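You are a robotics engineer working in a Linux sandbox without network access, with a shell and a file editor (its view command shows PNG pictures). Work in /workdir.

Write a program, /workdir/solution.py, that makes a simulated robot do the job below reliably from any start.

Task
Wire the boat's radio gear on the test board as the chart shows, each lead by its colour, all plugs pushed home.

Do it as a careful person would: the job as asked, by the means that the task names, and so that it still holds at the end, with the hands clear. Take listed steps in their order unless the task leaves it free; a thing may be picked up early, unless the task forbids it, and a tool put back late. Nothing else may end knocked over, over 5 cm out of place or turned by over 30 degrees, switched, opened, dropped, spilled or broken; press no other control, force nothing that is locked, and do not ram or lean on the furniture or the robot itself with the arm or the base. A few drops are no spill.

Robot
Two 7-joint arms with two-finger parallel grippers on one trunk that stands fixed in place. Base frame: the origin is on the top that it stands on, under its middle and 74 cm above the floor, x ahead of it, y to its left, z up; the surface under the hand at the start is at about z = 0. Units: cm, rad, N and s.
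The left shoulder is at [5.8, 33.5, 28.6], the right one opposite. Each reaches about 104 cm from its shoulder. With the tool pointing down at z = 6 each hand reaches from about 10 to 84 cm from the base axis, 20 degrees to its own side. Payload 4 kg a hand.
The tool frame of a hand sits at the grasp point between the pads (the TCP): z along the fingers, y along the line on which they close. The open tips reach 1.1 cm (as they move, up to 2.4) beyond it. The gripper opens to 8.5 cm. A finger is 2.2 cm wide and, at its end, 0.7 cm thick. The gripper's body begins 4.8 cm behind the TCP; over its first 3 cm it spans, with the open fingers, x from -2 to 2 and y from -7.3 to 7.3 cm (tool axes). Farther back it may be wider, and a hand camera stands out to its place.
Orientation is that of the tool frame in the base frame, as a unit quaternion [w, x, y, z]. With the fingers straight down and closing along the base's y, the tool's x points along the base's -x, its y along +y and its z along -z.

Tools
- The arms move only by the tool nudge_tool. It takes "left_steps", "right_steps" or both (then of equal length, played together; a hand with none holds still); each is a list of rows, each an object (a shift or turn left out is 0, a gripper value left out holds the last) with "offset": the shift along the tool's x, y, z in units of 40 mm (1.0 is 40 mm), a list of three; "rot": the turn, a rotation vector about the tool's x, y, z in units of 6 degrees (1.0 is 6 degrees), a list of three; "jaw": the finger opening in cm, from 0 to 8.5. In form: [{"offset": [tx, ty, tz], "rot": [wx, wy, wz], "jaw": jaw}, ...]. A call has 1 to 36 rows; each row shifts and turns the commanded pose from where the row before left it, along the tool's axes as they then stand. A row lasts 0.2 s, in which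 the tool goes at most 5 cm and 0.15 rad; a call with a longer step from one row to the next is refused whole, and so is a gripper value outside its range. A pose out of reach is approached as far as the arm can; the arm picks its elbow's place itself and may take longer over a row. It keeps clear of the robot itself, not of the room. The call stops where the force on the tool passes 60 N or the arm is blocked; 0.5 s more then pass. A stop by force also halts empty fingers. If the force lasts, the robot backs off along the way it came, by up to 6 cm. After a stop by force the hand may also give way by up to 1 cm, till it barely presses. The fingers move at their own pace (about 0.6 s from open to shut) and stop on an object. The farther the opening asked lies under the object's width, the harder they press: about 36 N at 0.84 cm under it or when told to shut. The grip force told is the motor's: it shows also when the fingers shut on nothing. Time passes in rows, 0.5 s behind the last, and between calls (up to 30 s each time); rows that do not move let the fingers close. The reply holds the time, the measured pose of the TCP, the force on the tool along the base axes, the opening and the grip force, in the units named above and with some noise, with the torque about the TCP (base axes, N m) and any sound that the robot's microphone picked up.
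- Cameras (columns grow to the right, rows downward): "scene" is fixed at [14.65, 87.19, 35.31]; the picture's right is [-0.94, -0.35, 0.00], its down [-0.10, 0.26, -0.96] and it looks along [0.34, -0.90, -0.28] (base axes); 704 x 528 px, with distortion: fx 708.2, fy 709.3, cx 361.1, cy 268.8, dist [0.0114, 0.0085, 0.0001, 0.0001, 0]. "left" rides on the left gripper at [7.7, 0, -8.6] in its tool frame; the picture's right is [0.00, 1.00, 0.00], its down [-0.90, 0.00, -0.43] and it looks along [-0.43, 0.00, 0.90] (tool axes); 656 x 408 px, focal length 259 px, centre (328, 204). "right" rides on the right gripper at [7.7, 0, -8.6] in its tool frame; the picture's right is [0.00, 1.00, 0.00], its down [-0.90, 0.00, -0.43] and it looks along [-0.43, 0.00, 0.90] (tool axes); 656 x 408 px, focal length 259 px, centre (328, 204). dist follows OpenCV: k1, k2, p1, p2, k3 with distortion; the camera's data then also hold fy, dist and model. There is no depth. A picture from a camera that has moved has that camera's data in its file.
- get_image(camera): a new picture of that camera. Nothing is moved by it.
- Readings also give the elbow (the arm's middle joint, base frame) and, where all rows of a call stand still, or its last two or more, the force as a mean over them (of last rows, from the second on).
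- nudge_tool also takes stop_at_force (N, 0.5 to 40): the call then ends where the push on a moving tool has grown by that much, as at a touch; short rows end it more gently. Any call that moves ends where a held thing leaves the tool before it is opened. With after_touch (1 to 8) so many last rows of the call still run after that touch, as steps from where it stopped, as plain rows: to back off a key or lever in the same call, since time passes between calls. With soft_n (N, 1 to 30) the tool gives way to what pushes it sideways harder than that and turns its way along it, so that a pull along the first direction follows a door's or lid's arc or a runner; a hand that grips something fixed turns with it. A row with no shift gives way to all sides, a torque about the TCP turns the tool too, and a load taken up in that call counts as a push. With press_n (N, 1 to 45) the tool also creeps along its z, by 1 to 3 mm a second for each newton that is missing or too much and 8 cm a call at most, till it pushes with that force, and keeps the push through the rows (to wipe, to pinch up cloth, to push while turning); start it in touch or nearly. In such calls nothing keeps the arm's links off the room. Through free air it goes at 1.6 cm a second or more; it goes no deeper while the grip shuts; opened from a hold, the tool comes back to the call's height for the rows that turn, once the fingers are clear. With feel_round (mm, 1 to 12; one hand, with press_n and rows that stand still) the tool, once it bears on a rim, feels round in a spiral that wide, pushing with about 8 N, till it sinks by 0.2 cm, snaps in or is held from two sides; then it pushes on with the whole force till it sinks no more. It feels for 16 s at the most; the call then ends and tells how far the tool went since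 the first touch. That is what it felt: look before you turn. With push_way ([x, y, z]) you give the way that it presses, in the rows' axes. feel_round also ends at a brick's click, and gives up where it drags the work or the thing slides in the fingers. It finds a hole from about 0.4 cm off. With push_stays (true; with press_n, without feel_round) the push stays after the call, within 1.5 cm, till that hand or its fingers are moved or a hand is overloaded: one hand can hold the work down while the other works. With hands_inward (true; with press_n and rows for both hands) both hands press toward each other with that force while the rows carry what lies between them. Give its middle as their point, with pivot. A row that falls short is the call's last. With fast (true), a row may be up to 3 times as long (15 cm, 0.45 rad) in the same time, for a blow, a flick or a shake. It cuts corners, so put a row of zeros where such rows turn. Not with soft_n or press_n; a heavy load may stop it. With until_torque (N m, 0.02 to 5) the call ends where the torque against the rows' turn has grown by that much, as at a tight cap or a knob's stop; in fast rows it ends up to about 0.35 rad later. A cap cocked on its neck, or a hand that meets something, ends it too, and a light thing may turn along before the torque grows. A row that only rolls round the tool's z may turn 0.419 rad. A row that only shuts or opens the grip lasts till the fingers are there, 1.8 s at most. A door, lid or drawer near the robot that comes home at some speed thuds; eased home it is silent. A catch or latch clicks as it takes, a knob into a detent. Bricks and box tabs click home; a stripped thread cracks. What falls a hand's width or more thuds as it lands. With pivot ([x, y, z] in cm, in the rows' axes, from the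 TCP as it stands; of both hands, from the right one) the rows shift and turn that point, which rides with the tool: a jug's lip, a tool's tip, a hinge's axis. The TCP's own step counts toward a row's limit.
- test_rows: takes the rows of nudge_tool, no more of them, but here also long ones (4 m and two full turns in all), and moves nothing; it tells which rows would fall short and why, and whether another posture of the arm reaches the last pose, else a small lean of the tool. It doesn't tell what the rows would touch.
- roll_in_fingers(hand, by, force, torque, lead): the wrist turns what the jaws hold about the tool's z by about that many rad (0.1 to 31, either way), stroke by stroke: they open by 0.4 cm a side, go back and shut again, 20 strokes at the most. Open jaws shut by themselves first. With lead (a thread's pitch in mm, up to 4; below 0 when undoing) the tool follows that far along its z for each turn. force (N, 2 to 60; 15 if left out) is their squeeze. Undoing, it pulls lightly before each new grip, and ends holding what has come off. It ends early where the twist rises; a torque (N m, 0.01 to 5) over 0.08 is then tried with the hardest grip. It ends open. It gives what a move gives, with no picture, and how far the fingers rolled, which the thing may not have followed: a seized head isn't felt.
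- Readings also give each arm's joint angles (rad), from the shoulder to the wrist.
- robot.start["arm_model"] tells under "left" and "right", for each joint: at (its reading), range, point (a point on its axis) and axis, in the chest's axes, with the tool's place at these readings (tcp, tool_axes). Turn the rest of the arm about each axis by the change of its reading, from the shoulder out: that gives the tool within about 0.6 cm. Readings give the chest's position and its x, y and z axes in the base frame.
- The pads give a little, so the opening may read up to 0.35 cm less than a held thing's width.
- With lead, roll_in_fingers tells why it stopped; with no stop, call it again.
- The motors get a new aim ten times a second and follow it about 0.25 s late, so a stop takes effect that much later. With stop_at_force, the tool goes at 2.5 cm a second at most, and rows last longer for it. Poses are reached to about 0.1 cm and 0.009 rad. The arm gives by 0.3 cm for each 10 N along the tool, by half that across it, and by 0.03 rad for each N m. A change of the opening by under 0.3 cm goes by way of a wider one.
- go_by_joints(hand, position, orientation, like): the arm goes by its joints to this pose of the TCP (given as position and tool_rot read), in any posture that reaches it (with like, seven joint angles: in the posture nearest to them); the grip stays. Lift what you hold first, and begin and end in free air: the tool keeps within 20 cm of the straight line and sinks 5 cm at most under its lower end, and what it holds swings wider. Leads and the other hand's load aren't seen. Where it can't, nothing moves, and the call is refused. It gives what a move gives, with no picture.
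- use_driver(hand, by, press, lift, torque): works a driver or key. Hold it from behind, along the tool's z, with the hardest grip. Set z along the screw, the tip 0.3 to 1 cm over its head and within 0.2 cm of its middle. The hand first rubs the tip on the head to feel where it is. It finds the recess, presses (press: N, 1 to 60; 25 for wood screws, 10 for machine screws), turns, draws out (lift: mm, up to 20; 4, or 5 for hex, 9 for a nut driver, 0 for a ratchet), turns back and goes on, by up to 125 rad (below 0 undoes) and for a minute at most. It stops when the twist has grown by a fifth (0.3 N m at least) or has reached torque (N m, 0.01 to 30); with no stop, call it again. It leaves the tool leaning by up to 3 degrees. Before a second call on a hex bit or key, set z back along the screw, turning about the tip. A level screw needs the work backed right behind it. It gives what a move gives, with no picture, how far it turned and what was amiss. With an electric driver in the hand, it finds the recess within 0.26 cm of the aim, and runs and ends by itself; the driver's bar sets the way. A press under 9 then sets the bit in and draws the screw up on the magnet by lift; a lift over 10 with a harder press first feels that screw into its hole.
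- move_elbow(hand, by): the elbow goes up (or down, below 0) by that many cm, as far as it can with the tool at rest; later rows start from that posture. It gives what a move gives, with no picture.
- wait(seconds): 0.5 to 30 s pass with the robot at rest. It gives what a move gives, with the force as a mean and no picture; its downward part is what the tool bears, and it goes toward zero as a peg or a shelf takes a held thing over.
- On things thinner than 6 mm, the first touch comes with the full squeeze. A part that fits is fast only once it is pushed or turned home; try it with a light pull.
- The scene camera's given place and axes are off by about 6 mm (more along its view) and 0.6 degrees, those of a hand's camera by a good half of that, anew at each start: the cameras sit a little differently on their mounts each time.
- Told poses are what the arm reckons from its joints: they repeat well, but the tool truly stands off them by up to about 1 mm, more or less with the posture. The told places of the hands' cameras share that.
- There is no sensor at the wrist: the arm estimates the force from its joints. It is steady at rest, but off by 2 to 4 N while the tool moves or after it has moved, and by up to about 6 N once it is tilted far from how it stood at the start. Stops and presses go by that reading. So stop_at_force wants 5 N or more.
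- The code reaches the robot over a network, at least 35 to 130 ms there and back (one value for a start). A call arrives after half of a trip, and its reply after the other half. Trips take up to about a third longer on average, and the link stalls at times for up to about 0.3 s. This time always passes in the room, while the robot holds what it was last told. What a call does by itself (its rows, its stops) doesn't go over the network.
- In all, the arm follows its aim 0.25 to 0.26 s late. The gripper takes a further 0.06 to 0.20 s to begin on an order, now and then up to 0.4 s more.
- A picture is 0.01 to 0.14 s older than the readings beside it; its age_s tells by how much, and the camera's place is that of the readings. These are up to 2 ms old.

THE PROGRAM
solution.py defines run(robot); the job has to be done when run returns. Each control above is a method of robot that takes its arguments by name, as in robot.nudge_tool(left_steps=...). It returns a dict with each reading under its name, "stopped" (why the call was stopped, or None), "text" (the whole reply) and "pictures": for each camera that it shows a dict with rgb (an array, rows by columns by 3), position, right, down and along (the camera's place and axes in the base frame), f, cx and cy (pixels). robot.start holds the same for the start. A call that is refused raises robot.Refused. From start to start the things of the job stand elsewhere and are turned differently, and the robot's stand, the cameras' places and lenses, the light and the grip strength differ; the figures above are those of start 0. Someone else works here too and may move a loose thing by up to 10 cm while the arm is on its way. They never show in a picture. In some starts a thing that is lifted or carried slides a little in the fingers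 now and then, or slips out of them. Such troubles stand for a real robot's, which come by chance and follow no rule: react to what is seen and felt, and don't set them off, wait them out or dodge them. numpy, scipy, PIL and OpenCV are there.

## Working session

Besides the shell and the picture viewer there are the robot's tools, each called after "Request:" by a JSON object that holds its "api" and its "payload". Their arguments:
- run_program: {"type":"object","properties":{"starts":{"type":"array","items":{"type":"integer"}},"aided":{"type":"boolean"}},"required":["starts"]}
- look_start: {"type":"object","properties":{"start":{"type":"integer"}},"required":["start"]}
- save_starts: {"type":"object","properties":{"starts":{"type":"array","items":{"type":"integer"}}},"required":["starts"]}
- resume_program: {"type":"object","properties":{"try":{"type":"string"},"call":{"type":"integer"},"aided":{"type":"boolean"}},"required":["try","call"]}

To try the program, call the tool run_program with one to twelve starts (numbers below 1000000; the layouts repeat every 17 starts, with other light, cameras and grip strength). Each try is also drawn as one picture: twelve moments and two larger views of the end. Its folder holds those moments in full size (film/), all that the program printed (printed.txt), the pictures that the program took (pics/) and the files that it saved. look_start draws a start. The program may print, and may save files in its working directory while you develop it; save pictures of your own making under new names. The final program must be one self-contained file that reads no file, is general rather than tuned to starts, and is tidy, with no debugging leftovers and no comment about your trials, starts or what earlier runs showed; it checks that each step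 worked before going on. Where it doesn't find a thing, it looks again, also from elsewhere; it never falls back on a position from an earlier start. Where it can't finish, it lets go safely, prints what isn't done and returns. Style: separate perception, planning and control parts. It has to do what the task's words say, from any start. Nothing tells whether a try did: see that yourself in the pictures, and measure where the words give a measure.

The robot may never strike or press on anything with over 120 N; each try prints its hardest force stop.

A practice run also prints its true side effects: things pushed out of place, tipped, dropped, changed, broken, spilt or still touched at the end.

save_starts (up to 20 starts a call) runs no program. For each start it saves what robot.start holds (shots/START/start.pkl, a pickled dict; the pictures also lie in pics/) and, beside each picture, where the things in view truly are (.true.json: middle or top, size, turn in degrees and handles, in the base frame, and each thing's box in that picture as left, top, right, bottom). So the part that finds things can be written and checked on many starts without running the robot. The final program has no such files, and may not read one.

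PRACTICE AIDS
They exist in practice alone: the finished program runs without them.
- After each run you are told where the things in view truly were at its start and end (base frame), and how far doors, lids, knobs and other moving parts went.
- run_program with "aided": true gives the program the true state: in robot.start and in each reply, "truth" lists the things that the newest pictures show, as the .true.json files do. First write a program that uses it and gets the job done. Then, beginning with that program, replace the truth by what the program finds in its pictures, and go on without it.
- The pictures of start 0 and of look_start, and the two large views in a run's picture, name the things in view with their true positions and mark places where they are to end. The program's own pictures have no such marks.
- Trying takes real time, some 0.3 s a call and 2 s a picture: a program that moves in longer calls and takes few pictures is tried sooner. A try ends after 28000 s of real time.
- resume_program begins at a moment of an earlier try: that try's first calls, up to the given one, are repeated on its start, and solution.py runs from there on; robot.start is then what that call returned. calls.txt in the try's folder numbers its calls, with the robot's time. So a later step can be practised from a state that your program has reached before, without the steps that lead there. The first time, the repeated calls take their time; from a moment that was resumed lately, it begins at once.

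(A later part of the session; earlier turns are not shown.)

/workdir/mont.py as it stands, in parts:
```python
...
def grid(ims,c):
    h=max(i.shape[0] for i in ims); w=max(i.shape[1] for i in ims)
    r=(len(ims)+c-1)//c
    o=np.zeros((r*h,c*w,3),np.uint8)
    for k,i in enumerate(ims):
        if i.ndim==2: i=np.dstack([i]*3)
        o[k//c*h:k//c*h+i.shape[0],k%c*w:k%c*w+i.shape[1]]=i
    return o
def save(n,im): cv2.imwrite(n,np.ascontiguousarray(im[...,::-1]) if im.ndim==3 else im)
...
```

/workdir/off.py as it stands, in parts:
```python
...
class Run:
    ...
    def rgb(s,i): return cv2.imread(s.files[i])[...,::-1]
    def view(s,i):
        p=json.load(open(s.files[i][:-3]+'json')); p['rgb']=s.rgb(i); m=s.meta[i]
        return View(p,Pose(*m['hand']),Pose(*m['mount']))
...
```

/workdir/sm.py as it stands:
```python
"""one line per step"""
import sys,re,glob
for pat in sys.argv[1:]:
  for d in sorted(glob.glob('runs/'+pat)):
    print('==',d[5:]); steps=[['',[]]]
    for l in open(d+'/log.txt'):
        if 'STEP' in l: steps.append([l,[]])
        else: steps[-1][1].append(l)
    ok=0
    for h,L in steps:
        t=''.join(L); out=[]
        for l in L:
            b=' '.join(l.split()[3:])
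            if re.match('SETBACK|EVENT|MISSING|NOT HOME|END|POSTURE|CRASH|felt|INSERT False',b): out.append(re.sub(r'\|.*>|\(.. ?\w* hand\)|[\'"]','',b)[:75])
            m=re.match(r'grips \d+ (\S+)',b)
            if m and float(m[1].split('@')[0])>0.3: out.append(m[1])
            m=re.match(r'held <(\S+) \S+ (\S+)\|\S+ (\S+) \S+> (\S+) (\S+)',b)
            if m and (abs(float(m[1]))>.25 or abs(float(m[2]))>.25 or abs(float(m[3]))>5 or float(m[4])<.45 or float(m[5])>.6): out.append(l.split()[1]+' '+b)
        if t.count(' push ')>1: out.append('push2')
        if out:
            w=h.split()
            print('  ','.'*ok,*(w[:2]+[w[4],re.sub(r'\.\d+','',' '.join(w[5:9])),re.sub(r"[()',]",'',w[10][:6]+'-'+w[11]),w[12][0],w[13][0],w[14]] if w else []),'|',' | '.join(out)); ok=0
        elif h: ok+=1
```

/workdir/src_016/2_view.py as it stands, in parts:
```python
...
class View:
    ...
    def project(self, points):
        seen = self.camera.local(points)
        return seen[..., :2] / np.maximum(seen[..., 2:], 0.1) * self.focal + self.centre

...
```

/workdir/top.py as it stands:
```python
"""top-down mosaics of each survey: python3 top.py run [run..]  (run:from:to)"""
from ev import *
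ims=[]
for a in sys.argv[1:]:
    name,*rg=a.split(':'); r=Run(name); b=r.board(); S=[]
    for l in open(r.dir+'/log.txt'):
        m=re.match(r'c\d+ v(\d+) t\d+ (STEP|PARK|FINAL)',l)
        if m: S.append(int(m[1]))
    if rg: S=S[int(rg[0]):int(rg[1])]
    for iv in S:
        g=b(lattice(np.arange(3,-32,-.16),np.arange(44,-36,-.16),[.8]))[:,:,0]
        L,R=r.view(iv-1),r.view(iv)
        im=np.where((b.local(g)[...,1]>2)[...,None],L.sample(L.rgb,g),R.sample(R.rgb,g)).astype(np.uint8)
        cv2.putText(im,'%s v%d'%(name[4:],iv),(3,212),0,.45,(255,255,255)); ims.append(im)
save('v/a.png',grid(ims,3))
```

```bash
cd /workdir && python3 sm.py '017*' | cut -c1-230 | head -70; python3 top.py 017_start330; grep -n -E "STEP|push|INSERT|home|HOME|seen" runs/017_start330/log.txt | cut -c1-200 | tail -50
```

```text
== 017_start323
   .......... c257 v73 red <26 9 0|-74 -22 CONT-BATT r F 0 | 1.09@-1.7/2.2/z2.5/r0.0
   .. c322 v90 blue <33 -24 0|-51 9 SERV-IN l F 0 | END real 790.32 cpu 38.96
== 017_start325
   ..... c157 v47 yellow <32 16 0|71 -2 CONT-MOTOR l F 0 | 0.51@0.1/2.2/z2.5/r0.0
   . c203 v59 red <37 16 0|18 -1 BATT-OUT l F 0 | END real 543.80 cpu 27.18
== 017_start326
    c47 v18 white <39 7 0|-23 -5 CONT-SIGNAL l F 0 | v22 held <0.16 0.02 0.11|-0.3 6.2 0.1> 0.76 0.56
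   ... c139 v42 yellow <38 31 0|9 -4 MOTO-IN l F 0 | 1.39@-2.7/1.4/z2.5/r0.0 | MISSING 2 4 | MISSING 3 4
    c166 v51 yellow <34 37 1|-162 -1 MOTO-IN l F 0 | 1.11@-0.8/1.9/z2.6/r2.1 | SETBACK stopped in row 11 : the force on the tool changed by as much as was
    c182 v56 yellow <38 38 0|13 -4 MOTO-IN l F 0 | 1.34@2.6/1.4/z2.5/r0.0
   ... c270 v79 red <39 33 0|5 -1 BATT-OUT l F 0 | END real 704.97 cpu 34.48
== 017_start328
   ...... c178 v52 red <21 15 0|-74 -7 CONT-BATT r F 0 | 0.62@-0.8/2.2/z2.5/r0.0
   . c224 v64 blue <25 -15 0|-57 -2 SERV-IN l F 0 | END real 614.29 cpu 29.05
== 017_start329
   ........ c222 v64 blue <20 -26 1|-80 -2 SERV-IN l F 0 | END real 580.33 cpu 29.68
== 017_start330
   . c67 v24 yellow <29 15 0|-8 2 PARK-21/19 r F 0 | 0.95@-0.8/2.2/z2.5/r0.0
   ..... c201 v59 yellow <25 22 0|90 -2 CONT-MOTOR r F 0 | felt 1 <-0.12 -0.01 0.13
   . c249 v71 blue <38 -24 0|-39 8 SERV-IN r F 0 | END real 635.34 cpu 32.35
== 017_start333
   ........... c279 v79 blue <36 -26 0|-35 -0 SERV-IN r F 0 | END real 694.70 cpu 37.14
== 017_start334
   ....... c198 v58 red <21 9 1|-71 4 CONT-BATT r F 0 | 0.80@-0.8/2.2/z2.5/r0.0
   . c244 v70 blue <30 -24 1|-49 -2 SERV-IN l F 0 | END real 626.54 cpu 33.11
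== 017_start336
   ....... c195 v57 white <30 8 0|73 -2 CONT-SIGNAL l F 0 | 0.36@0.1/2.2/z2.5/r0.0
   . c241 v69 yellow <24 13 0|94 -1 CONT-MOTOR l F 0 | v73 held <-0.02 0.07 -0.07|0.4 -6.1 -0.1> 0.93 0.56 | END real 617.37 cpu 31.43
== 017_start337
   ............ c303 v85 blue <37 -21 0|-27 -0 SERV-IN r F 0 | END real 719.15 cpu 37.94
== 017_start338
   ..... c149 v45 white <30 18 1|76 -1 CONT-SIGNAL r F 0 | 0.67@0.1/1.9/z2.5/r0.0
   ... c241 v69 blue <35 -20 0|-37 -0 SERV-IN r F 0 | END real 659.80 cpu 30.86
== 017_start339
   ........ c227 v65 blue <31 -24 0|-59 -3 SERV-IN l F 0 | END real 593.73 cpu 30.39
24:c48 v19 t72 STEP yellow <30.29 24.19 0.73|-8.3 4.9 3.3> ('PARK', '21/27') right False 0
38:c67 v24 t107 STEP yellow <29.32 15.22 0.80|-8.4 2.6 1.9> ('PARK', '21/19') right False 0
52:c86 v29 t143 STEP red <36.92 15.81 0.61|4.7 -5.5 3.6> ('BATTERY', 'OUT') left False 0
58:c100 v33 t169    seen red <40.46 24.83 2.99|0.0 -0.9 0.0> None err
60:c102 v33 t175    push 18 1 <0.11 0.01 -0.07|-0.2 -0.7 -0.1> [-1.1, 0.0, -0.8]
61:c102 v33 t175 INSERT True -0.11
71:c109 v35 t185 STEP red <37.71 7.51 0.49|-37.8 -1.8 2.9> ('CONTROLLER', 'BATT') left False 0
77:c123 v39 t210    seen red <40.68 16.95 3.05|-0.2 0.6 0.1> None err
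79:c125 v39 t216    push 18 1 <0.04 0.01 -0.03|-0.1 -0.4 -0.1> [0.0, 0.0, -1.1]
80:c125 v39 t216 INSERT True -0.04
90:c132 v41 t226 STEP white <35.77 1.86 0.60|-28.9 5.8 5.0> ('CONTROLLER', 'SIGNAL') right False 0
96:c146 v45 t251    seen white <40.68 9.89 3.02|-0.1 1.5 -0.3> None err
98:c148 v45 t258    push 18 1 <0.17 0.00 -0.07|0.1 -0.3 -0.4> [-2.5, -0.3, 0.7]
99:c148 v45 t258 INSERT True -0.17
109:c155 v47 t267 STEP white <30.52 -8.65 0.80|-46.8 8.6 0.1> ('RECEIVER', 'CH2') left False 0
115:c169 v51 t294    seen white <40.68 -9.06 3.25|0.2 2.6 -0.2> None err
117:c171 v51 t300    push 18 1 <0.15 -0.00 -0.10|-0.4 -0.4 0.2> [0.6, -0.6, -1.2]
118:c171 v51 t300 INSERT True -0.15
128:c178 v53 t310 STEP yellow <21.50 20.00 0.75|1.5 2.4 -2.4> ('MOTOR', 'IN') right False 0
134:c192 v57 t342    seen yellow <40.55 2.01 3.14|0.0 0.5 -0.2> None err
136:c194 v57 t348    push 18 1 <0.03 0.04 0.00|0.3 -0.6 -0.4> [-1.3, -0.1, -0.4]
137:c194 v57 t348 INSERT True -0.03
147:c201 v59 t358 STEP yellow <25.34 22.74 0.87|90.9 -2.1 -2.3> ('CONTROLLER', 'MOTOR') right False 0
153:c215 v63 t389    seen yellow <40.52 13.45 3.00|0.2 -2.2 0.0> None err
155:c217 v63 t394    push 18 0 <-0.74 0.00 0.23|0.4 -0.7 -0.3> [-1.9, -3.1, 3.6]
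157:c219 v63 t402 INSERT True 0.13
167:c226 v65 t412 STEP blue <37.38 -16.90 0.77|0.8 -0.4 -15.5> ('RECEIVER', 'CH1') left False 0
173:c240 v69 t439    seen blue <40.52 -5.80 3.06|0.0 -2.7 0.2> None err
175:c242 v69 t445    push 18 1 <0.07 0.04 -0.06|-0.1 -0.5 0.0> [-0.8, 0.2, -1.3]
176:c242 v69 t445 INSERT True -0.07
186:c249 v71 t456 STEP blue <38.45 -24.90 0.80|-39.9 8.3 -1.2> ('SERVO', 'IN') right False 0
192:c263 v75 t480    seen blue <40.61 -19.93 3.01|-0.1 -0.2 -0.1> None err
194:c265 v75 t486    push 18 1 <0.06 0.01 -0.10|0.3 -0.5 -0.2> [-2.2, 0.7, 0.9]
195:c265 v75 t486 INSERT True -0.06
196:c273 v77 t495    home? yellow <-0.02 0.06 -0.00|0.8 -0.2 0.5> 0.97
197:c273 v77 t495    home? white <-0.01 -0.03 -0.01|0.4 0.4 1.9> 0.93
198:c273 v77 t495    home? blue <-0.00 0.01 -0.00|-0.3 0.1 -6.2> 1.00
199:c273 v77 t495    home? blue <0.05 -0.03 0.01|-0.7 0.1 -19.9> 0.92
200:c278 v79 t504    home? red <0.06 0.06 -0.00|0.3 -0.3 -3.0> 0.96
201:c278 v79 t504    home? red <0.09 0.01 0.00|0.2 0.2 4.4> 0.80
202:c278 v79 t504    home? yellow <-0.01 0.01 -0.00|-0.5 -0.2 9.6> 0.95
203:c278 v79 t504    home? white <-0.02 -0.01 -0.00|-0.1 -0.1 -1.3> 0.87
```

View /workdir/v/a.png

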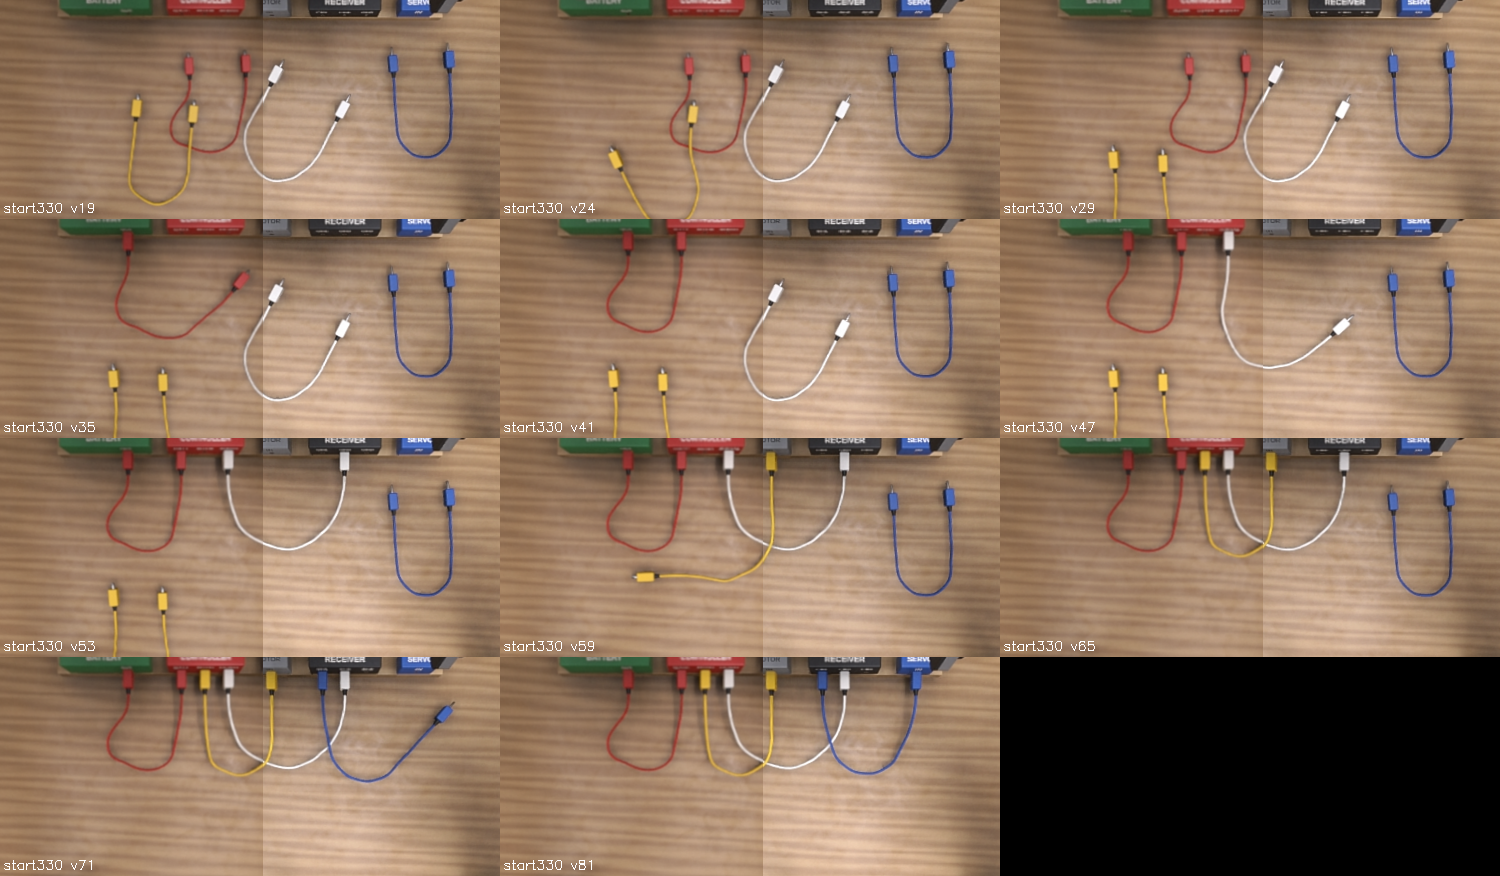

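```bash
cd /workdir && cat cl.py; sed -n 153,160p runs/017_start330/log.txt; grep -n "" runs/017_start330/calls.txt | sed -n 214,224p | cut -c1-400; grep -n -A45 "^def is_home" src/4_plugs.py; grep -n -B1 -A22 "def feel_ahead" src/6_arm.py; python3 cl.py 017_start330:79 017_start330:78
```

```text
"""show clutter around a close-up: python3 cl.py run:view ..."""
from ev import *
ims=[]
for a in sys.argv[1:]:
    name,iv=a.split(':'); iv=int(iv); r=Run(name)
    for l in open(r.dir+'/log.txt'):
        m=re.match(r'c\d+ v%d t\d+ +fine (\w+) <(.*?)\|(.*?)>'%iv,l)
        if m: p=Plug(m[1],pose([float(x) for x in m[2].split()],*[float(x) for x in m[3].split()]))
    views=[r.view(k) for k in (iv-2,iv-1,iv)]
    b=r.board(iv); x,y,_=b.local(p.pose.place)
    P,L=find_clutter(views,b,(x-11,min(x+11,-.3)),(y-11,y+11),.15)
    for v in views:
        w=100;c=v.project(p.pose.place).astype(int)
        ims.append(cv2.resize(np.pad(v.rgb.astype(np.uint8),((w,w),(w,w),(0,0)))[c[1]:c[1]+2*w,c[0]:c[0]+2*w][::-1,::-1],(280,280)))
    A=np.full((280,280,3),90,np.uint8);B=A.copy()
    for q,l in zip(P,L):
        u=(int(140-(q[1]-p.pose.place[1])*20),int(140-(q[0]-p.pose.place[0])*20))
        cv2.circle(A,u,1,[(255,0,0),(255,255,0),(255,255,255),(0,80,255),(0,0,0)][l],-1)
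        cv2.circle(B,u,2,cv2.applyColorMap(np.uint8([[np.clip(q[2]/6*255,0,255)]]),cv2.COLORMAP_JET)[0,0,::-1].tolist(),-1)
    ims+=[A,B]
save('v/a.png',grid(ims,5))
c215 v63 t389    seen yellow <40.52 13.45 3.00|0.2 -2.2 0.0> None err
c215 v63 t389    socket [1.32 -0.00 -0.00]
c217 v63 t394    push 18 0 <-0.74 0.00 0.23|0.4 -0.7 -0.3> [-1.9, -3.1, 3.6]
c219 v63 t402    felt 1 <-0.12 -0.01 0.13|-0.2 0.7 0.5>
c219 v63 t402 INSERT True 0.13
c226 v65 t412    survey blue <38.01 -25.73 0.90|1.4 -1.4 -16.6> 2.51 err
c226 v65 t412    survey blue <37.38 -16.90 0.77|0.8 -0.4 -15.5> 2.50 err
c226 v65 t412    survey yellow <43.21 13.39 3.34|-0.9 2.7 6.8> 2.40 err
214:214 389.1 s nudge_tool
215:215 389.1 s get_image
216:216 391.0 s nudge_tool
217:217 394.0 s nudge_tool
218:218 395.0 s nudge_tool
219:219 402.6 s nudge_tool
220:220 403.3 s nudge_tool
221:221 404.9 s nudge_tool
222:222 406.7 s nudge_tool
223:223 409.3 s nudge_tool
224:224 412.6 s nudge_tool
228:def is_home(colour, seat, views, widest_gap):
229-    """Whether a plug of this colour is seen right up against its socket."""
230-    guesses = [Plug(colour, seat @ pose([-gap, 0, 0])) for gap in (0, 0.6, 1.2)]
231-    seen, fit = max((fit_plug(guess, views, SEATED_RESTRAINT) for guess in guesses), key=lambda result: result[1])
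232-    note("   home?", colour, seat.inverse() @ seen.pose, fit)  # DEV
233-    front_corners = seat.local(seen.pose(lattice([BODY[0]], (-BODY[1], BODY[1]), [0])))
234-    return fit > 0.4 and BODY[0] - front_corners[..., 0].min() < widest_gap
235-
236-
111-
112:    def feel_ahead(self, way, force):
113-        """Push along a base direction, feeling round for a hole."""
114-        self._nudge([{}, {}, {}], press_n=force, feel_round=4, push_way=(HAND_TO_TOOL @ (way @ self.aim.axes)).tolist())
115-        self.aim = self.hand
116-
117-    def ease_posture(self):
118-        """Bring the elbow up and unwind the wrist, if the joints have strayed."""
119-        joints = self.reading("joint angles")
120-        if joints[1] > 0 and abs(joints[0]) < 2 and abs(joints[4]) < 1.3 and joints[6] > 1:
121-            return
122-        easy = pose([38, 26 * self.side, 32])
123-        self.try_move(self.aim.at_height(32), easy, settle=1)
124-        try:
125-            self.reply = self.robot.go_by_joints(hand=self.name, position=easy.place.tolist(),
126-                                                 orientation=[0, 0, 1, 0], like=self.EASY_POSTURE)
127-            self.aim = self.hand
128-        except self.robot.Refused:
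129-            note("POSTURE refused", self.name)  # DEV
130-            return
131-
132-Traceback (most recent call last):
  File "/workdir/cl.py", line 10, in <module>
    b=r.board(iv); x,y,_=b.local(p.pose.place)
                                 ^
NameError: name 'p' is not defined. Did you mean: 'np'?
```

View /workdir/v/a.png

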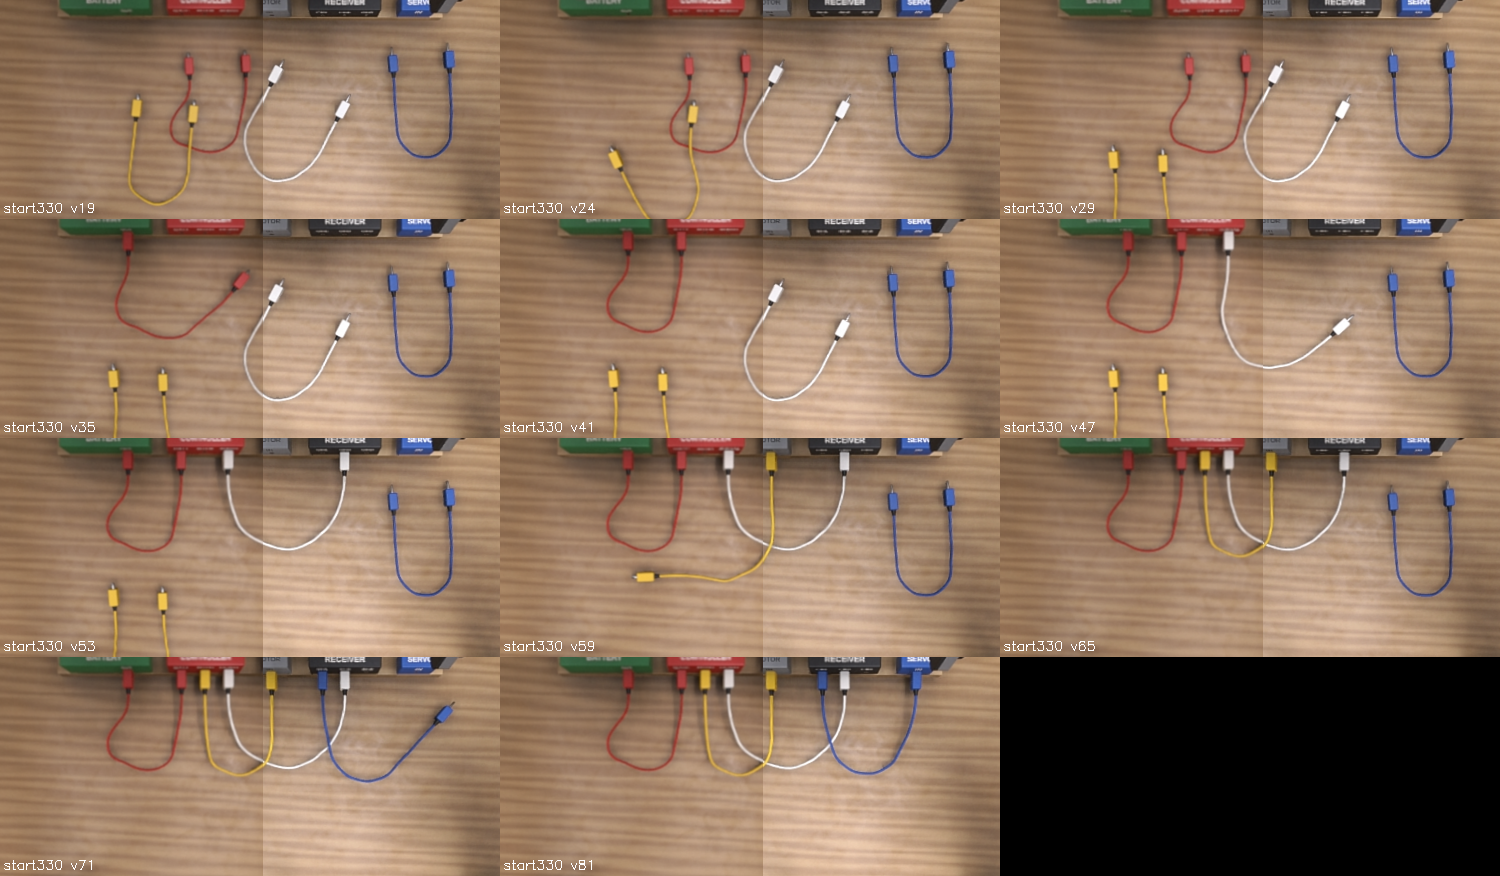

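```bash
cd /workdir && cat > zoom.py <<'EOF'
"""python3 zoom.py run:view:x:y:z ..."""
from ev import *
ims=[]
for a in sys.argv[1:]:
    name,iv,*p=a.split(':'); r=Run(name); v=r.view(int(iv)); w=60
    c=v.project(np.array(p,float)).astype(int)
    ims.append(cv2.resize(np.pad(v.rgb.astype(np.uint8),((w,w),(w,w),(0,0)))[c[1]:c[1]+2*w,c[0]:c[0]+2*w][::-1,::-1],(480,480),interpolation=cv2.INTER_CUBIC))
save('v/a.png',grid(ims,3))
EOF
python3 zoom.py 017_start330:79:43.2:13.5:3 017_start330:78:43.2:13.5:3 017_start330:63:41.5:13.5:3; grep -h -B1 -A2 " felt " runs/01[1-7]*/log.txt | grep -E "push|felt|INSERT" | cut -c1-120; grep -c " felt " runs/01[1-7]*/log.txt | grep -v ":0"; cat runs/01[4-7]*/log.txt | grep INSERT | awk '{print $5, $6}' | sort -k2 -n | awk '{a[$1" "sprintf("%.1f",$2)]++} END{for(k in a) print k, a[k]}' | sort -k2 -n; grep -n SEATED_RESTRAINT src/*.py; cat dev.py | head -80
```

```text
c287 v83 t522    push 18 0 <-1.10 -0.09 -0.04|-0.6 -1.9 0.0> [-7.3, -1.1, 0.7]
c289 v83 t539    felt 0 <-0.73 -0.01 0.27|0.1 -0.8 0.2>
c290 v83 t543    push 30 0 <-0.39 0.01 0.30|-0.4 -2.6 0.5> [-3.1, -0.5, 0.4]
c290 v83 t543 INSERT False 0.39
c393 v117 t709    push 18 0 <-1.00 -0.08 0.03|-0.5 -0.3 0.0> [-4.2, -2.2, 2.7]
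c395 v117 t715    felt 0 <-0.67 -0.04 0.24|1.0 -2.4 0.0>
c396 v117 t719    push 30 0 <-0.26 -0.01 0.28|0.3 -4.5 0.4> [-3.6, -0.7, 1.0]
c396 v117 t719 INSERT False 0.25
c257 v73 t478    push 18 0 <-0.75 0.03 0.14|-0.3 -0.7 0.1> [0.0, 4.2, 3.1]
c259 v73 t484    felt 0 <-0.35 0.04 0.13|0.2 -0.4 -0.6>
c260 v73 t487    push 30 1 <0.09 0.02 0.09|-0.3 -1.5 -0.2> [-21.2, 3.4, 6.0]
c260 v73 t487 INSERT True -0.09
c87 v29 t149    push 18 0 <-1.14 -0.04 -0.02|-0.2 -0.4 0.2> [-0.5, -0.1, 0.1]
c89 v29 t161    felt 1 <-0.03 0.01 0.08|-0.0 -1.1 -0.1>
c89 v29 t161 INSERT True 0.03
c194 v56 t356    push 18 0 <-0.79 -0.00 0.12|0.1 -0.1 -0.3> [-1.8, -1.6, 3.7]
c196 v56 t366    felt 0 <-0.13 -0.10 0.13|0.1 -0.1 2.1>
c197 v56 t369    push 30 1 <0.08 -0.09 0.14|0.4 -1.4 1.7> [-21.4, -4.0, 8.1]
c197 v56 t369 INSERT True -0.08
c249 v71 t436    push 18 0 <-0.82 0.01 0.10|0.3 -0.2 -0.3> [-2.4, 0.5, 1.2]
c251 v71 t444    felt 0 <-0.17 -0.01 0.09|0.3 0.5 0.1>
c252 v71 t447    push 30 1 <0.00 0.02 0.13|0.6 -0.8 -0.4> [-27.3, -6.0, 7.0]
c252 v71 t447 INSERT True -0.01
c217 v63 t394    push 18 0 <-0.74 0.00 0.23|0.4 -0.7 -0.3> [-1.9, -3.1, 3.6]
c219 v63 t402    felt 1 <-0.12 -0.01 0.13|-0.2 0.7 0.5>
c219 v63 t402 INSERT True 0.13
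runs/013_start79/log.txt:2
runs/014_start200/log.txt:1
runs/014_start206/log.txt:1
runs/014_start210/log.txt:1
runs/016_start316/log.txt:1
runs/017_start330/log.txt:1
True -0.2 20
True -0.1 249
True -0.0 81
True 0.0 32
True 0.1 3
src/4_plugs.py:22:SEATED_RESTRAINT = [0.05, 1.0, 5.0, 0.1, 3.0, 1.0, 1.0, 1.0, 1.0]
src/4_plugs.py:231:    seen, fit = max((fit_plug(guess, views, SEATED_RESTRAINT) for guess in guesses), key=lambda result: result[1])


# ---------------- development wrapper
import pickle, time, traceback
DROP = 0
_LOG = open("log.txt", "w"); _CALLS = open("moves.txt", "w"); _VIEWS = []; _STATE = {"truth": None, "n": 0, "t": 0}; SCORES = {}
def _fmt(a):
    if isinstance(a, Pose): return "<%.2f %.2f %.2f|%.1f %.1f %.1f>" % (*a.place, *a.angles)
    if isinstance(a, np.ndarray): return "[" + " ".join("%.2f" % v for v in a.ravel()) + "]"
    if isinstance(a, (float, np.floating)): return "%.2f" % a
    return str(a)
def note(*a): print("c%d v%d t%d" % (_STATE["n"], len(_VIEWS) - 1, _STATE["t"]), *map(_fmt, a), file=_LOG, flush=True)
def _true(colour, p):
    T = [t for t in _STATE["truth"] or [] if t["name"] == colour + " plug"]
    if not T: return None
    c = p([0.2 if colour in ("white", "blue") else 0, 0, 0])
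    t = min(T, key=lambda t: np.linalg.norm(c - t["centre"]))
    return c - t["centre"], wrapped(t["yaw"] + 90), 90 - t["tilt"]
def note_plugs(tag, plugs):
    for p in plugs: note("  ", tag, p.colour, p.pose, SCORES.get(p), "err", *(_true(p.colour, p.pose) or ()))
def note_held(tag, arm, colour, held):
    _VIEWS[-1].update(tag=tag, colour=colour, held=(held.place, held.axes))
    note("  ", tag, held, arm.reading("grip_width"), "world", arm.hand @ held, "err", *(_true(colour, arm.hand @ held) or ()))
def record_view(arm):
    _VIEWS.append(dict(cam=arm.name, hand=(arm.hand.place, arm.hand.axes), mount=(arm.mount.place, arm.mount.axes), truth=_STATE["truth"], call=_STATE["n"], width=arm.reading("grip_width"), board=arm.board and (arm.board.place, arm.board.axes)))
class _Spy:
    def __init__(s, r): s.r = r; s.start = r.start; s.Refused = r.Refused; s.rng = np.random.default_rng(int(np.sum(r.start['pictures']['left']['rgb'])))
    def __getattr__(s, name):
        def call(**k):
            _STATE["n"] += 1
            key = [q for q in k if q.endswith("_steps")]
            drop = DROP and key and k.get("stop_at_force") in (CORD_PULL, None) and _STATE.get(key[0]) and len(k[key[0]]) > 2 and k[key[0]][0].get("offset") and s.rng.random() < DROP
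            if drop:
                rows = k[key[0]]; k = {key[0]: rows[:min(28, s.rng.integers(1, len(rows) + 1))] + [{"jaw": 2.6}, {}, {}, {}, {}, {}]}
                s.r.nudge_tool(**k); k = {key[0]: [{"jaw": 0}, {}]}
            L = getattr(s.r, name)(**k)
            if drop: L = dict(L, stopped="the held thing left the tool"); note("EVENT injected drop")
            for q in key: _STATE[q] = L[q[:-5] + "grasp_force"] > 3 and L[q[:-5] + "grip_width"] > 0.1
            _STATE["truth"] = L.get("truth"); _STATE["t"] = L.get("time", _STATE["t"])
            h = k.get("hand") or ("left" if "left_steps" in k else "right")
            if h + "_position" in L:
                w, x, y, z = L[h + "_tool_rot"]
                p = Pose(np.array(L[h + "_position"]), Rotation.from_quat([x, y, z, w]).as_matrix() @ HAND_TO_TOOL)
                extra = [l for l in L["text"].split("\n") if not l.startswith(("left_", "right_", "time", "chest", "stops so far")) and "allow a turn" not in l]
                print(_STATE["n"], L["time"], name[:5], h[0], _fmt(p), "F", L[h + "_wrist_force"], L[h + "_grip_width"], L[h + "_grasp_force"], "J", _fmt(np.array(L[h + "_joint angles"])), *extra, file=_CALLS, flush=True)
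                odd = [l for l in extra if "since the first touch" not in l and l != "heard: snap" and "it sank" not in l and "as much as was asked" not in l]
                if odd: note("EVENT", h, *[l[:130] for l in odd])
            return L
        return call
_run = run
def run(robot):
    t = time.time()
    try: _run(_Spy(robot))
    except Exception: note("CRASH", traceback.format_exc()); print("CRASH")
    note("END real", time.time() - t, "cpu", time.process_time())
    pickle.dump(_VIEWS, open("dev.pkl", "wb"))
```

View /workdir/v/a.png

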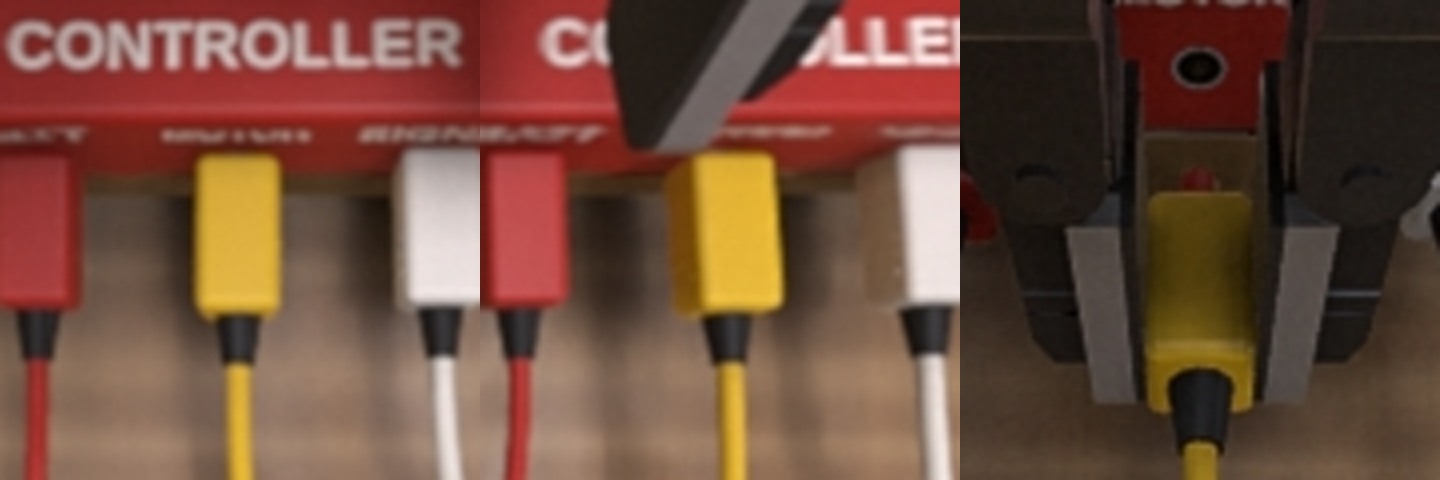

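```bash
cd /workdir && cat src/4_plugs.py | sed -n 1,236p
```

```text
# ======================================================================================
# Perception: plugs and cords
# ======================================================================================

def body_edge_samples():
    """Points along the edges of a plug's body, and the normals of the two faces at each."""
    core, samples = BODY - BODY_ROUNDING, []
    for along, first, second in ((0, 1, 2), (1, 2, 0), (2, 0, 1)):
        for one, other in itertools.product((-1, 1), repeat=2):
            faces = one * np.eye(3)[first], other * np.eye(3)[second]
            for share in np.linspace(-0.9, 0.9, 10 if along == 0 else 5):
                samples.append(((faces[0] + faces[1] + share * np.eye(3)[along]) * core, *faces))
    return np.moveaxis(np.array(samples), 1, 0)


EDGE_POINTS, EDGE_FACE_A, EDGE_FACE_B = body_edge_samples()
TOP_EDGE, FOOT_EDGE, BOOT_EDGE = range(3)
EDGE_TRUST = [1.0, 0.3, 1.0]
SWELL = [0.02, 0, 0]
LOOSE_RESTRAINT = [0.05, 0.05, 0.1, 0.25, 0.15, 0.05, 1.0, 0.3, 1.0]    # on shifts, turns and swellings
GRIPPED_RESTRAINT = [0.3, 0.5, 0.3, 5.0, 0.4, 5.0, 1.0, 1.0, 1.0]
SEATED_RESTRAINT = [0.05, 1.0, 5.0, 0.1, 3.0, 1.0, 1.0, 1.0, 1.0]


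def plug_outline(plug, view):
    """Points on the outlines of body and boot (plug frame), their outward normals and their kinds.

    The upright faces of a white plug take the wood's colour, so they don't count as body.
    """
    eye = plug.pose.local(view.camera.place)
    sight = unit(eye - EDGE_POINTS)
    facing_a, facing_b = ((face * sight).sum(axis=1) > 0 for face in (EDGE_FACE_A, EDGE_FACE_B))
    lit_a, lit_b = ((face @ plug.pose.axes[2] > 0.4) | (face[:, 0] < 0) | (plug.colour != "white")
                    for face in (EDGE_FACE_A, EDGE_FACE_B))
    shown_a, shown_b = facing_a & lit_a, facing_b & lit_b
    inner = np.where(shown_a[:, None], EDGE_FACE_A, EDGE_FACE_B)
    outer = EDGE_FACE_A + EDGE_FACE_B - inner
    normals = unit(np.cross(np.cross(inner, outer), sight))
    bulge = np.where((facing_a & facing_b)[:, None], 0.5 * inner + 0.87 * outer, normals)
    kinds = np.where(inner @ plug.pose.axes[2] > 0.4, TOP_EDGE, FOOT_EDGE)
    on_outline = (shown_a != shown_b) & ((inner[:, 0] >= 0) | (abs(EDGE_POINTS[:, 1]) > 0.4))
    outline = list(zip(*(part[on_outline] for part in (EDGE_POINTS + BODY_ROUNDING * bulge, normals, kinds))))
    across, upward = unit(np.cross([1, 0, 0], eye)), unit(eye * [0, 1, 1])
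    for side in (-1, 1):
        for x in np.linspace(-2.15, -1.55, 4):
            radius = np.interp(x, [BOOT_END, -BODY[0]], [0.25, 0.41])
            outline.append(([x, 0, 0] + side * radius * across, side * across, BOOT_EDGE))
        for spread in (0.03, 0.08):
            end = [BOOT_END + 0.04 * (plug.colour != "white"), 0, 0] + 0.21 * upward + side * spread * across
            outline.append((end, unit(np.cross(across, eye - end)), BOOT_EDGE))
    return (np.array(part) for part in zip(*outline))


def other_colours(colours, colour):
    return colours[..., :len(COLOURS)].sum(axis=-1) - colours[..., COLOURS.index(colour)]


def measure_outline(plug, view, search):
    """For each outline point: its motion with the pose, the edge's offset and clarity, and if it is in sight."""
    points, normals, kinds = plug_outline(plug, view)
    steps = np.linspace(-search, search, 25)
    colours = view.colours_at(plug.pose(points[:, None] + normals[:, None] * steps[:, None]))
    profiles = colours[np.arange(len(points)), :, np.where(kinds == BOOT_EDGE, BLACK, COLOURS.index(plug.colour))]
    falls = np.maximum(-np.diff(profiles, axis=1), 0)
    middles = (steps[1:] + steps[:-1]) / 2
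    peaks = middles[ndimage.gaussian_filter1d(falls, 1.5, axis=1).argmax(axis=1)]
    falls *= abs(middles - peaks[:, None]) < 0.2
    contrast = falls.sum(axis=1)
    offsets = falls @ middles / (contrast + 1e-6)
    hidden = 1 - colours[..., VISIBLE] + other_colours(colours, plug.colour) * (abs(steps) < 0.2)
    motion = np.column_stack([normals, np.cross(points, normals), np.eye(3)[kinds]])
    return motion, offsets, ramp(contrast, 0.25, 0.6), hidden.max(axis=1) < 0.75


def fit_plug(plug, views, restraint=None):
    """Fit a plug's pose to its outlines.  Gives the plug and the share of the outline that fits.

    Each kind of edge may seem swollen or shrunk.  A restraint draws the plug toward the pose that
    it is expected in; without one it is drawn only toward lying level.
    """
    expected, swelling = restraint and plug.pose, np.zeros(3)
    restraint = np.diag(restraint or LOOSE_RESTRAINT)
    for search in (0.7, 0.7, 0.6, 0.5, 0.4, 0.3, 0.3, 0.25, 0.25, 0.25):
        measured = zip(*(measure_outline(plug, view, search) for view in views))
        motion, offsets, clarity, in_sight = (np.concatenate(part) for part in measured)
        clarity *= in_sight
        drawn = plug.pose.inverse() @ (expected or pose(plug.pose.place, plug.pose.angles[0]))
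        drawn = [*drawn.place, *Rotation.from_matrix(drawn.axes).as_rotvec(), *SWELL]
        change = np.concatenate([np.zeros(6), swelling])
        for scale in (search, search / 3, search / 6):
            weights = np.sqrt(clarity * (motion[:, 6:] @ EDGE_TRUST) / (1 + ((offsets - motion @ change) / scale) ** 2))
            change = np.linalg.lstsq(np.vstack([motion * weights[:, None], restraint]),
                                     np.concatenate([offsets * weights, restraint @ drawn]), rcond=None)[0]
        moved = plug.pose @ small_move(change)
        quarter_turns = round(moved.angles[2] / 90)
        plug, swelling = Plug(plug.colour, moved @ pose(roll=-90 * quarter_turns)), change[6:]
    SCORES["swelling"] = swelling  # DEV
    return plug, clarity @ (abs(offsets - motion @ change) < 0.1) / max(in_sight.sum(), 0.7 * len(in_sight))


def seen_colours(views, points):
    """The colours at points in space, as a mean over the views that show them."""
    total = sum(view.colours_at(points) for view in views)
    return total / np.maximum(total[..., VISIBLE:], 0.5)


def likeness(colour, poses, views):
    """How much each pose looks like a plug: a coloured body on its own, a dark boot, then cord."""
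    def colours(points):
        return seen_colours(views, np.array([each(points.reshape(-1, 3)) for each in poses]))

    own = COLOURS.index(colour)
    body = colours(lattice(np.linspace(-1, 1, 5), (-0.45, -0.15, 0.15, 0.45), [0.5])).mean(axis=1)
    body = body[:, own] / np.maximum(1 - 0.8 * other_colours(body, colour), 0.55)
    flanks = colours(lattice((-1.9, -0.9, 0, 0.7), (-1.4, 1.4), [0]))[..., own].mean(axis=1)
    boot = colours(lattice((-1.7, -1.85, -2.0), [0], [0.1])).mean(axis=1)
    cord = colours(lattice((-2.8, -3.2, 3.0, 3.5), (-0.3, 0, 0.3), [0]))[..., own].reshape(-1, 2, 2, 3)
    behind, ahead = cord.max(axis=3).mean(axis=2).T
    return 1.5 * body - 0.5 - flanks + 0.4 * (boot[:, SHADE] - boot[:, own]) + 0.4 * behind - 0.3 * ahead


def overlap(one, other):
    """Whether two finds claim the same body or the same boot."""
    spots = [[0, 0, 0], [BOOT_END + 0.5, 0, 0]]
    bodies, boots = np.linalg.norm(one.pose(spots) - other.pose(spots), axis=1)
    return bodies < 1.2 or (boots < 1.3 and one.colour == other.colour)


def find_plugs(views, board, xs, ys, colours, least_score):
    """The plugs of these colours within a rectangle of the board's frame, the likeliest first."""
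    step = 0.2
    grid = board(lattice(np.arange(*xs, step), np.arange(*ys, step), np.arange(1.2, 5.3, 0.8)))
    levels = [seen_colours(views, grid[:, :, k])[..., :len(COLOURS)] for k in range(grid.shape[2])]
    found = []
    for colour in colours:
        solid = np.stack([level[..., COLOURS.index(colour)] for level in levels], axis=2)
        solid = ndimage.gaussian_filter(solid ** 2, (0.55 / step, 0.55 / step, 0), mode="constant")
        solid *= 1 - 0.01 * np.arange(len(levels))
        best = solid.max(axis=2)
        peaks = np.argwhere((best == ndimage.maximum_filter(best, 9)) & (best > 0.17))
        for i, j in sorted(peaks, key=lambda peak: -best[tuple(peak)])[:10]:
            middle = grid[i, j, solid[i, j].argmax()] - [0, 0, 0.5]
            guesses = [pose(middle, yaw) @ pose([x, 0, 0]) for yaw in range(0, 360, 10) for x in (-0.6, 0, 0.6)]
            scores = likeness(colour, guesses, views)
            if scores.max() < min(0.4, least_score - 0.9):
                continue
            plug, fit = fit_plug(Plug(colour, guesses[scores.argmax()]), views)
            score = likeness(colour, [plug.pose], views)[0] + fit
            if score > least_score and -0.3 < plug.pose.place[2] < 7:
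                found.append((score, plug))
    plugs = []
    for _, plug in sorted(found, key=lambda entry: -entry[0]):
        if not any(overlap(plug, other) for other in plugs):
            plugs.append(plug)
            SCORES[plug] = _  # DEV
    return plugs


def find_clutter(views, board, xs, ys, step):
    """Points on the cords and plugs within a rectangle of the board's frame, and their layers."""
    heights = np.arange(-1.5, 7.0, 0.25)
    grid = board(lattice(np.arange(*xs, step), np.arange(*ys, step), heights))
    agreement, witnesses, filled = 0, 0, 1
    for view in views:
        colours = view.colours_at(grid)
        agreement = agreement + colours[..., :BLACK + 1]
        witnesses = witnesses + colours[..., VISIBLE]
        filled = np.minimum(filled, colours[..., :BLACK + 1].sum(axis=-1) + 1 - colours[..., VISIBLE])
    solid = agreement * (filled / np.maximum(witnesses, 2))[..., None]
    solid *= (heights[:, None] < 3.8) | (agreement > 0.75 * len(views))
    points, layers = [], []
    for layer in range(BLACK + 1):
        middle = ndimage.gaussian_filter(solid[..., layer] ** 2, (0.7, 0.7, 3), mode="constant").argmax(axis=2)
        i, j = np.nonzero((solid[..., layer].max(axis=2) > 0.55) & (abs(heights[middle] - 2.6) < 3.2))
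        points.append(grid[i, j, middle[i, j]])
        layers.append(np.full(len(i), layer))
    return np.concatenate(points), np.concatenate(layers)


def follow_cord(plug, points):
    """Poses along the cord behind a plug, a cm apart, as far as these points of its colour show it."""
    trail = [pose(plug.pose([BOOT_END, 0, 0]), plug.pose.angles[0])]
    while len(trail) < 10:
        options = []
        for bend in range(-24, 25, 6):
            ahead = trail[-1] @ pose(yaw=bend) @ pose([-1, 0, 0])
            near = points[np.linalg.norm((points - ahead.place) * [1, 1, 0.2], axis=1) < 0.35]
            options.append((len(near) - abs(bend) / 10, ahead, near))
        support, ahead, near = max(options, key=lambda option: option[0])
        if support < 3:
            break
        trail.append(ahead.at_height(np.median(near[:, 2])))
    return trail


def upper_cords(view, middle, colours):
    """Which of two cords is on top at each of their crossings round a pose on the table, from back to front.

    A crossing shows as a short break in the lower cord that is filled by the upper one.
    """
    step = 0.08
    span = np.arange(-10, 10, step)
    seen = view.colours_at(middle(lattice(span, span, [0.45])[:, :, 0]))
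    masks = {colour: ndimage.binary_opening(seen[..., COLOURS.index(colour)] > 0.35) for colour in colours}
    crossings = []
    for upper, lower in itertools.permutations(colours):
        pieces, count = ndimage.label(masks[lower])
        pieces_near = sum(ndimage.distance_transform_edt(pieces != k) * step < 1.2
                          for k in range(1, count + 1) if np.sum(pieces == k) * step ** 2 > 0.4)
        breaks, count = ndimage.label((pieces_near > 1) & masks[upper])
        crossings += [(np.nonzero(breaks == k)[0].mean(), upper) for k in range(1, count + 1)]
    note("crossings", colours, [(round(x * step - 10), c) for x, c in sorted(crossings)]); SCORES["masks"] = masks  # DEV
    return [upper for _, upper in sorted(crossings)]


def measure_held(plug, view):
    """The plug as it sits in the fingers, or None if it has slid too far to be pushed in well."""
    seen, fit = fit_plug(plug, [view], GRIPPED_RESTRAINT)
    slide = plug.pose.inverse() @ seen.pose
    size = max(np.linalg.norm(slide.place) / 0.55, abs(slide.angles[1]) / 11)
    note("   held", slide, fit, size)  # DEV
    if size > 1 or fit < (0.15 if plug.colour == "white" else 0.5):
        return None
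    share = 0.5 + 0.5 * ramp(size, 0.25, 0.5)   # a small slide may as well be an error of this picture
    return Plug(plug.colour, plug.pose @ pose(slide.place * [share, 1, share], pitch=slide.angles[1] * share))


def is_home(colour, seat, views, widest_gap):
    """Whether a plug of this colour is seen right up against its socket."""
    guesses = [Plug(colour, seat @ pose([-gap, 0, 0])) for gap in (0, 0.6, 1.2)]
    seen, fit = max((fit_plug(guess, views, SEATED_RESTRAINT) for guess in guesses), key=lambda result: result[1])
    note("   home?", colour, seat.inverse() @ seen.pose, fit)  # DEV
    front_corners = seat.local(seen.pose(lattice([BODY[0]], (-BODY[1], BODY[1]), [0])))
    return fit > 0.4 and BODY[0] - front_corners[..., 0].min() < widest_gap
```

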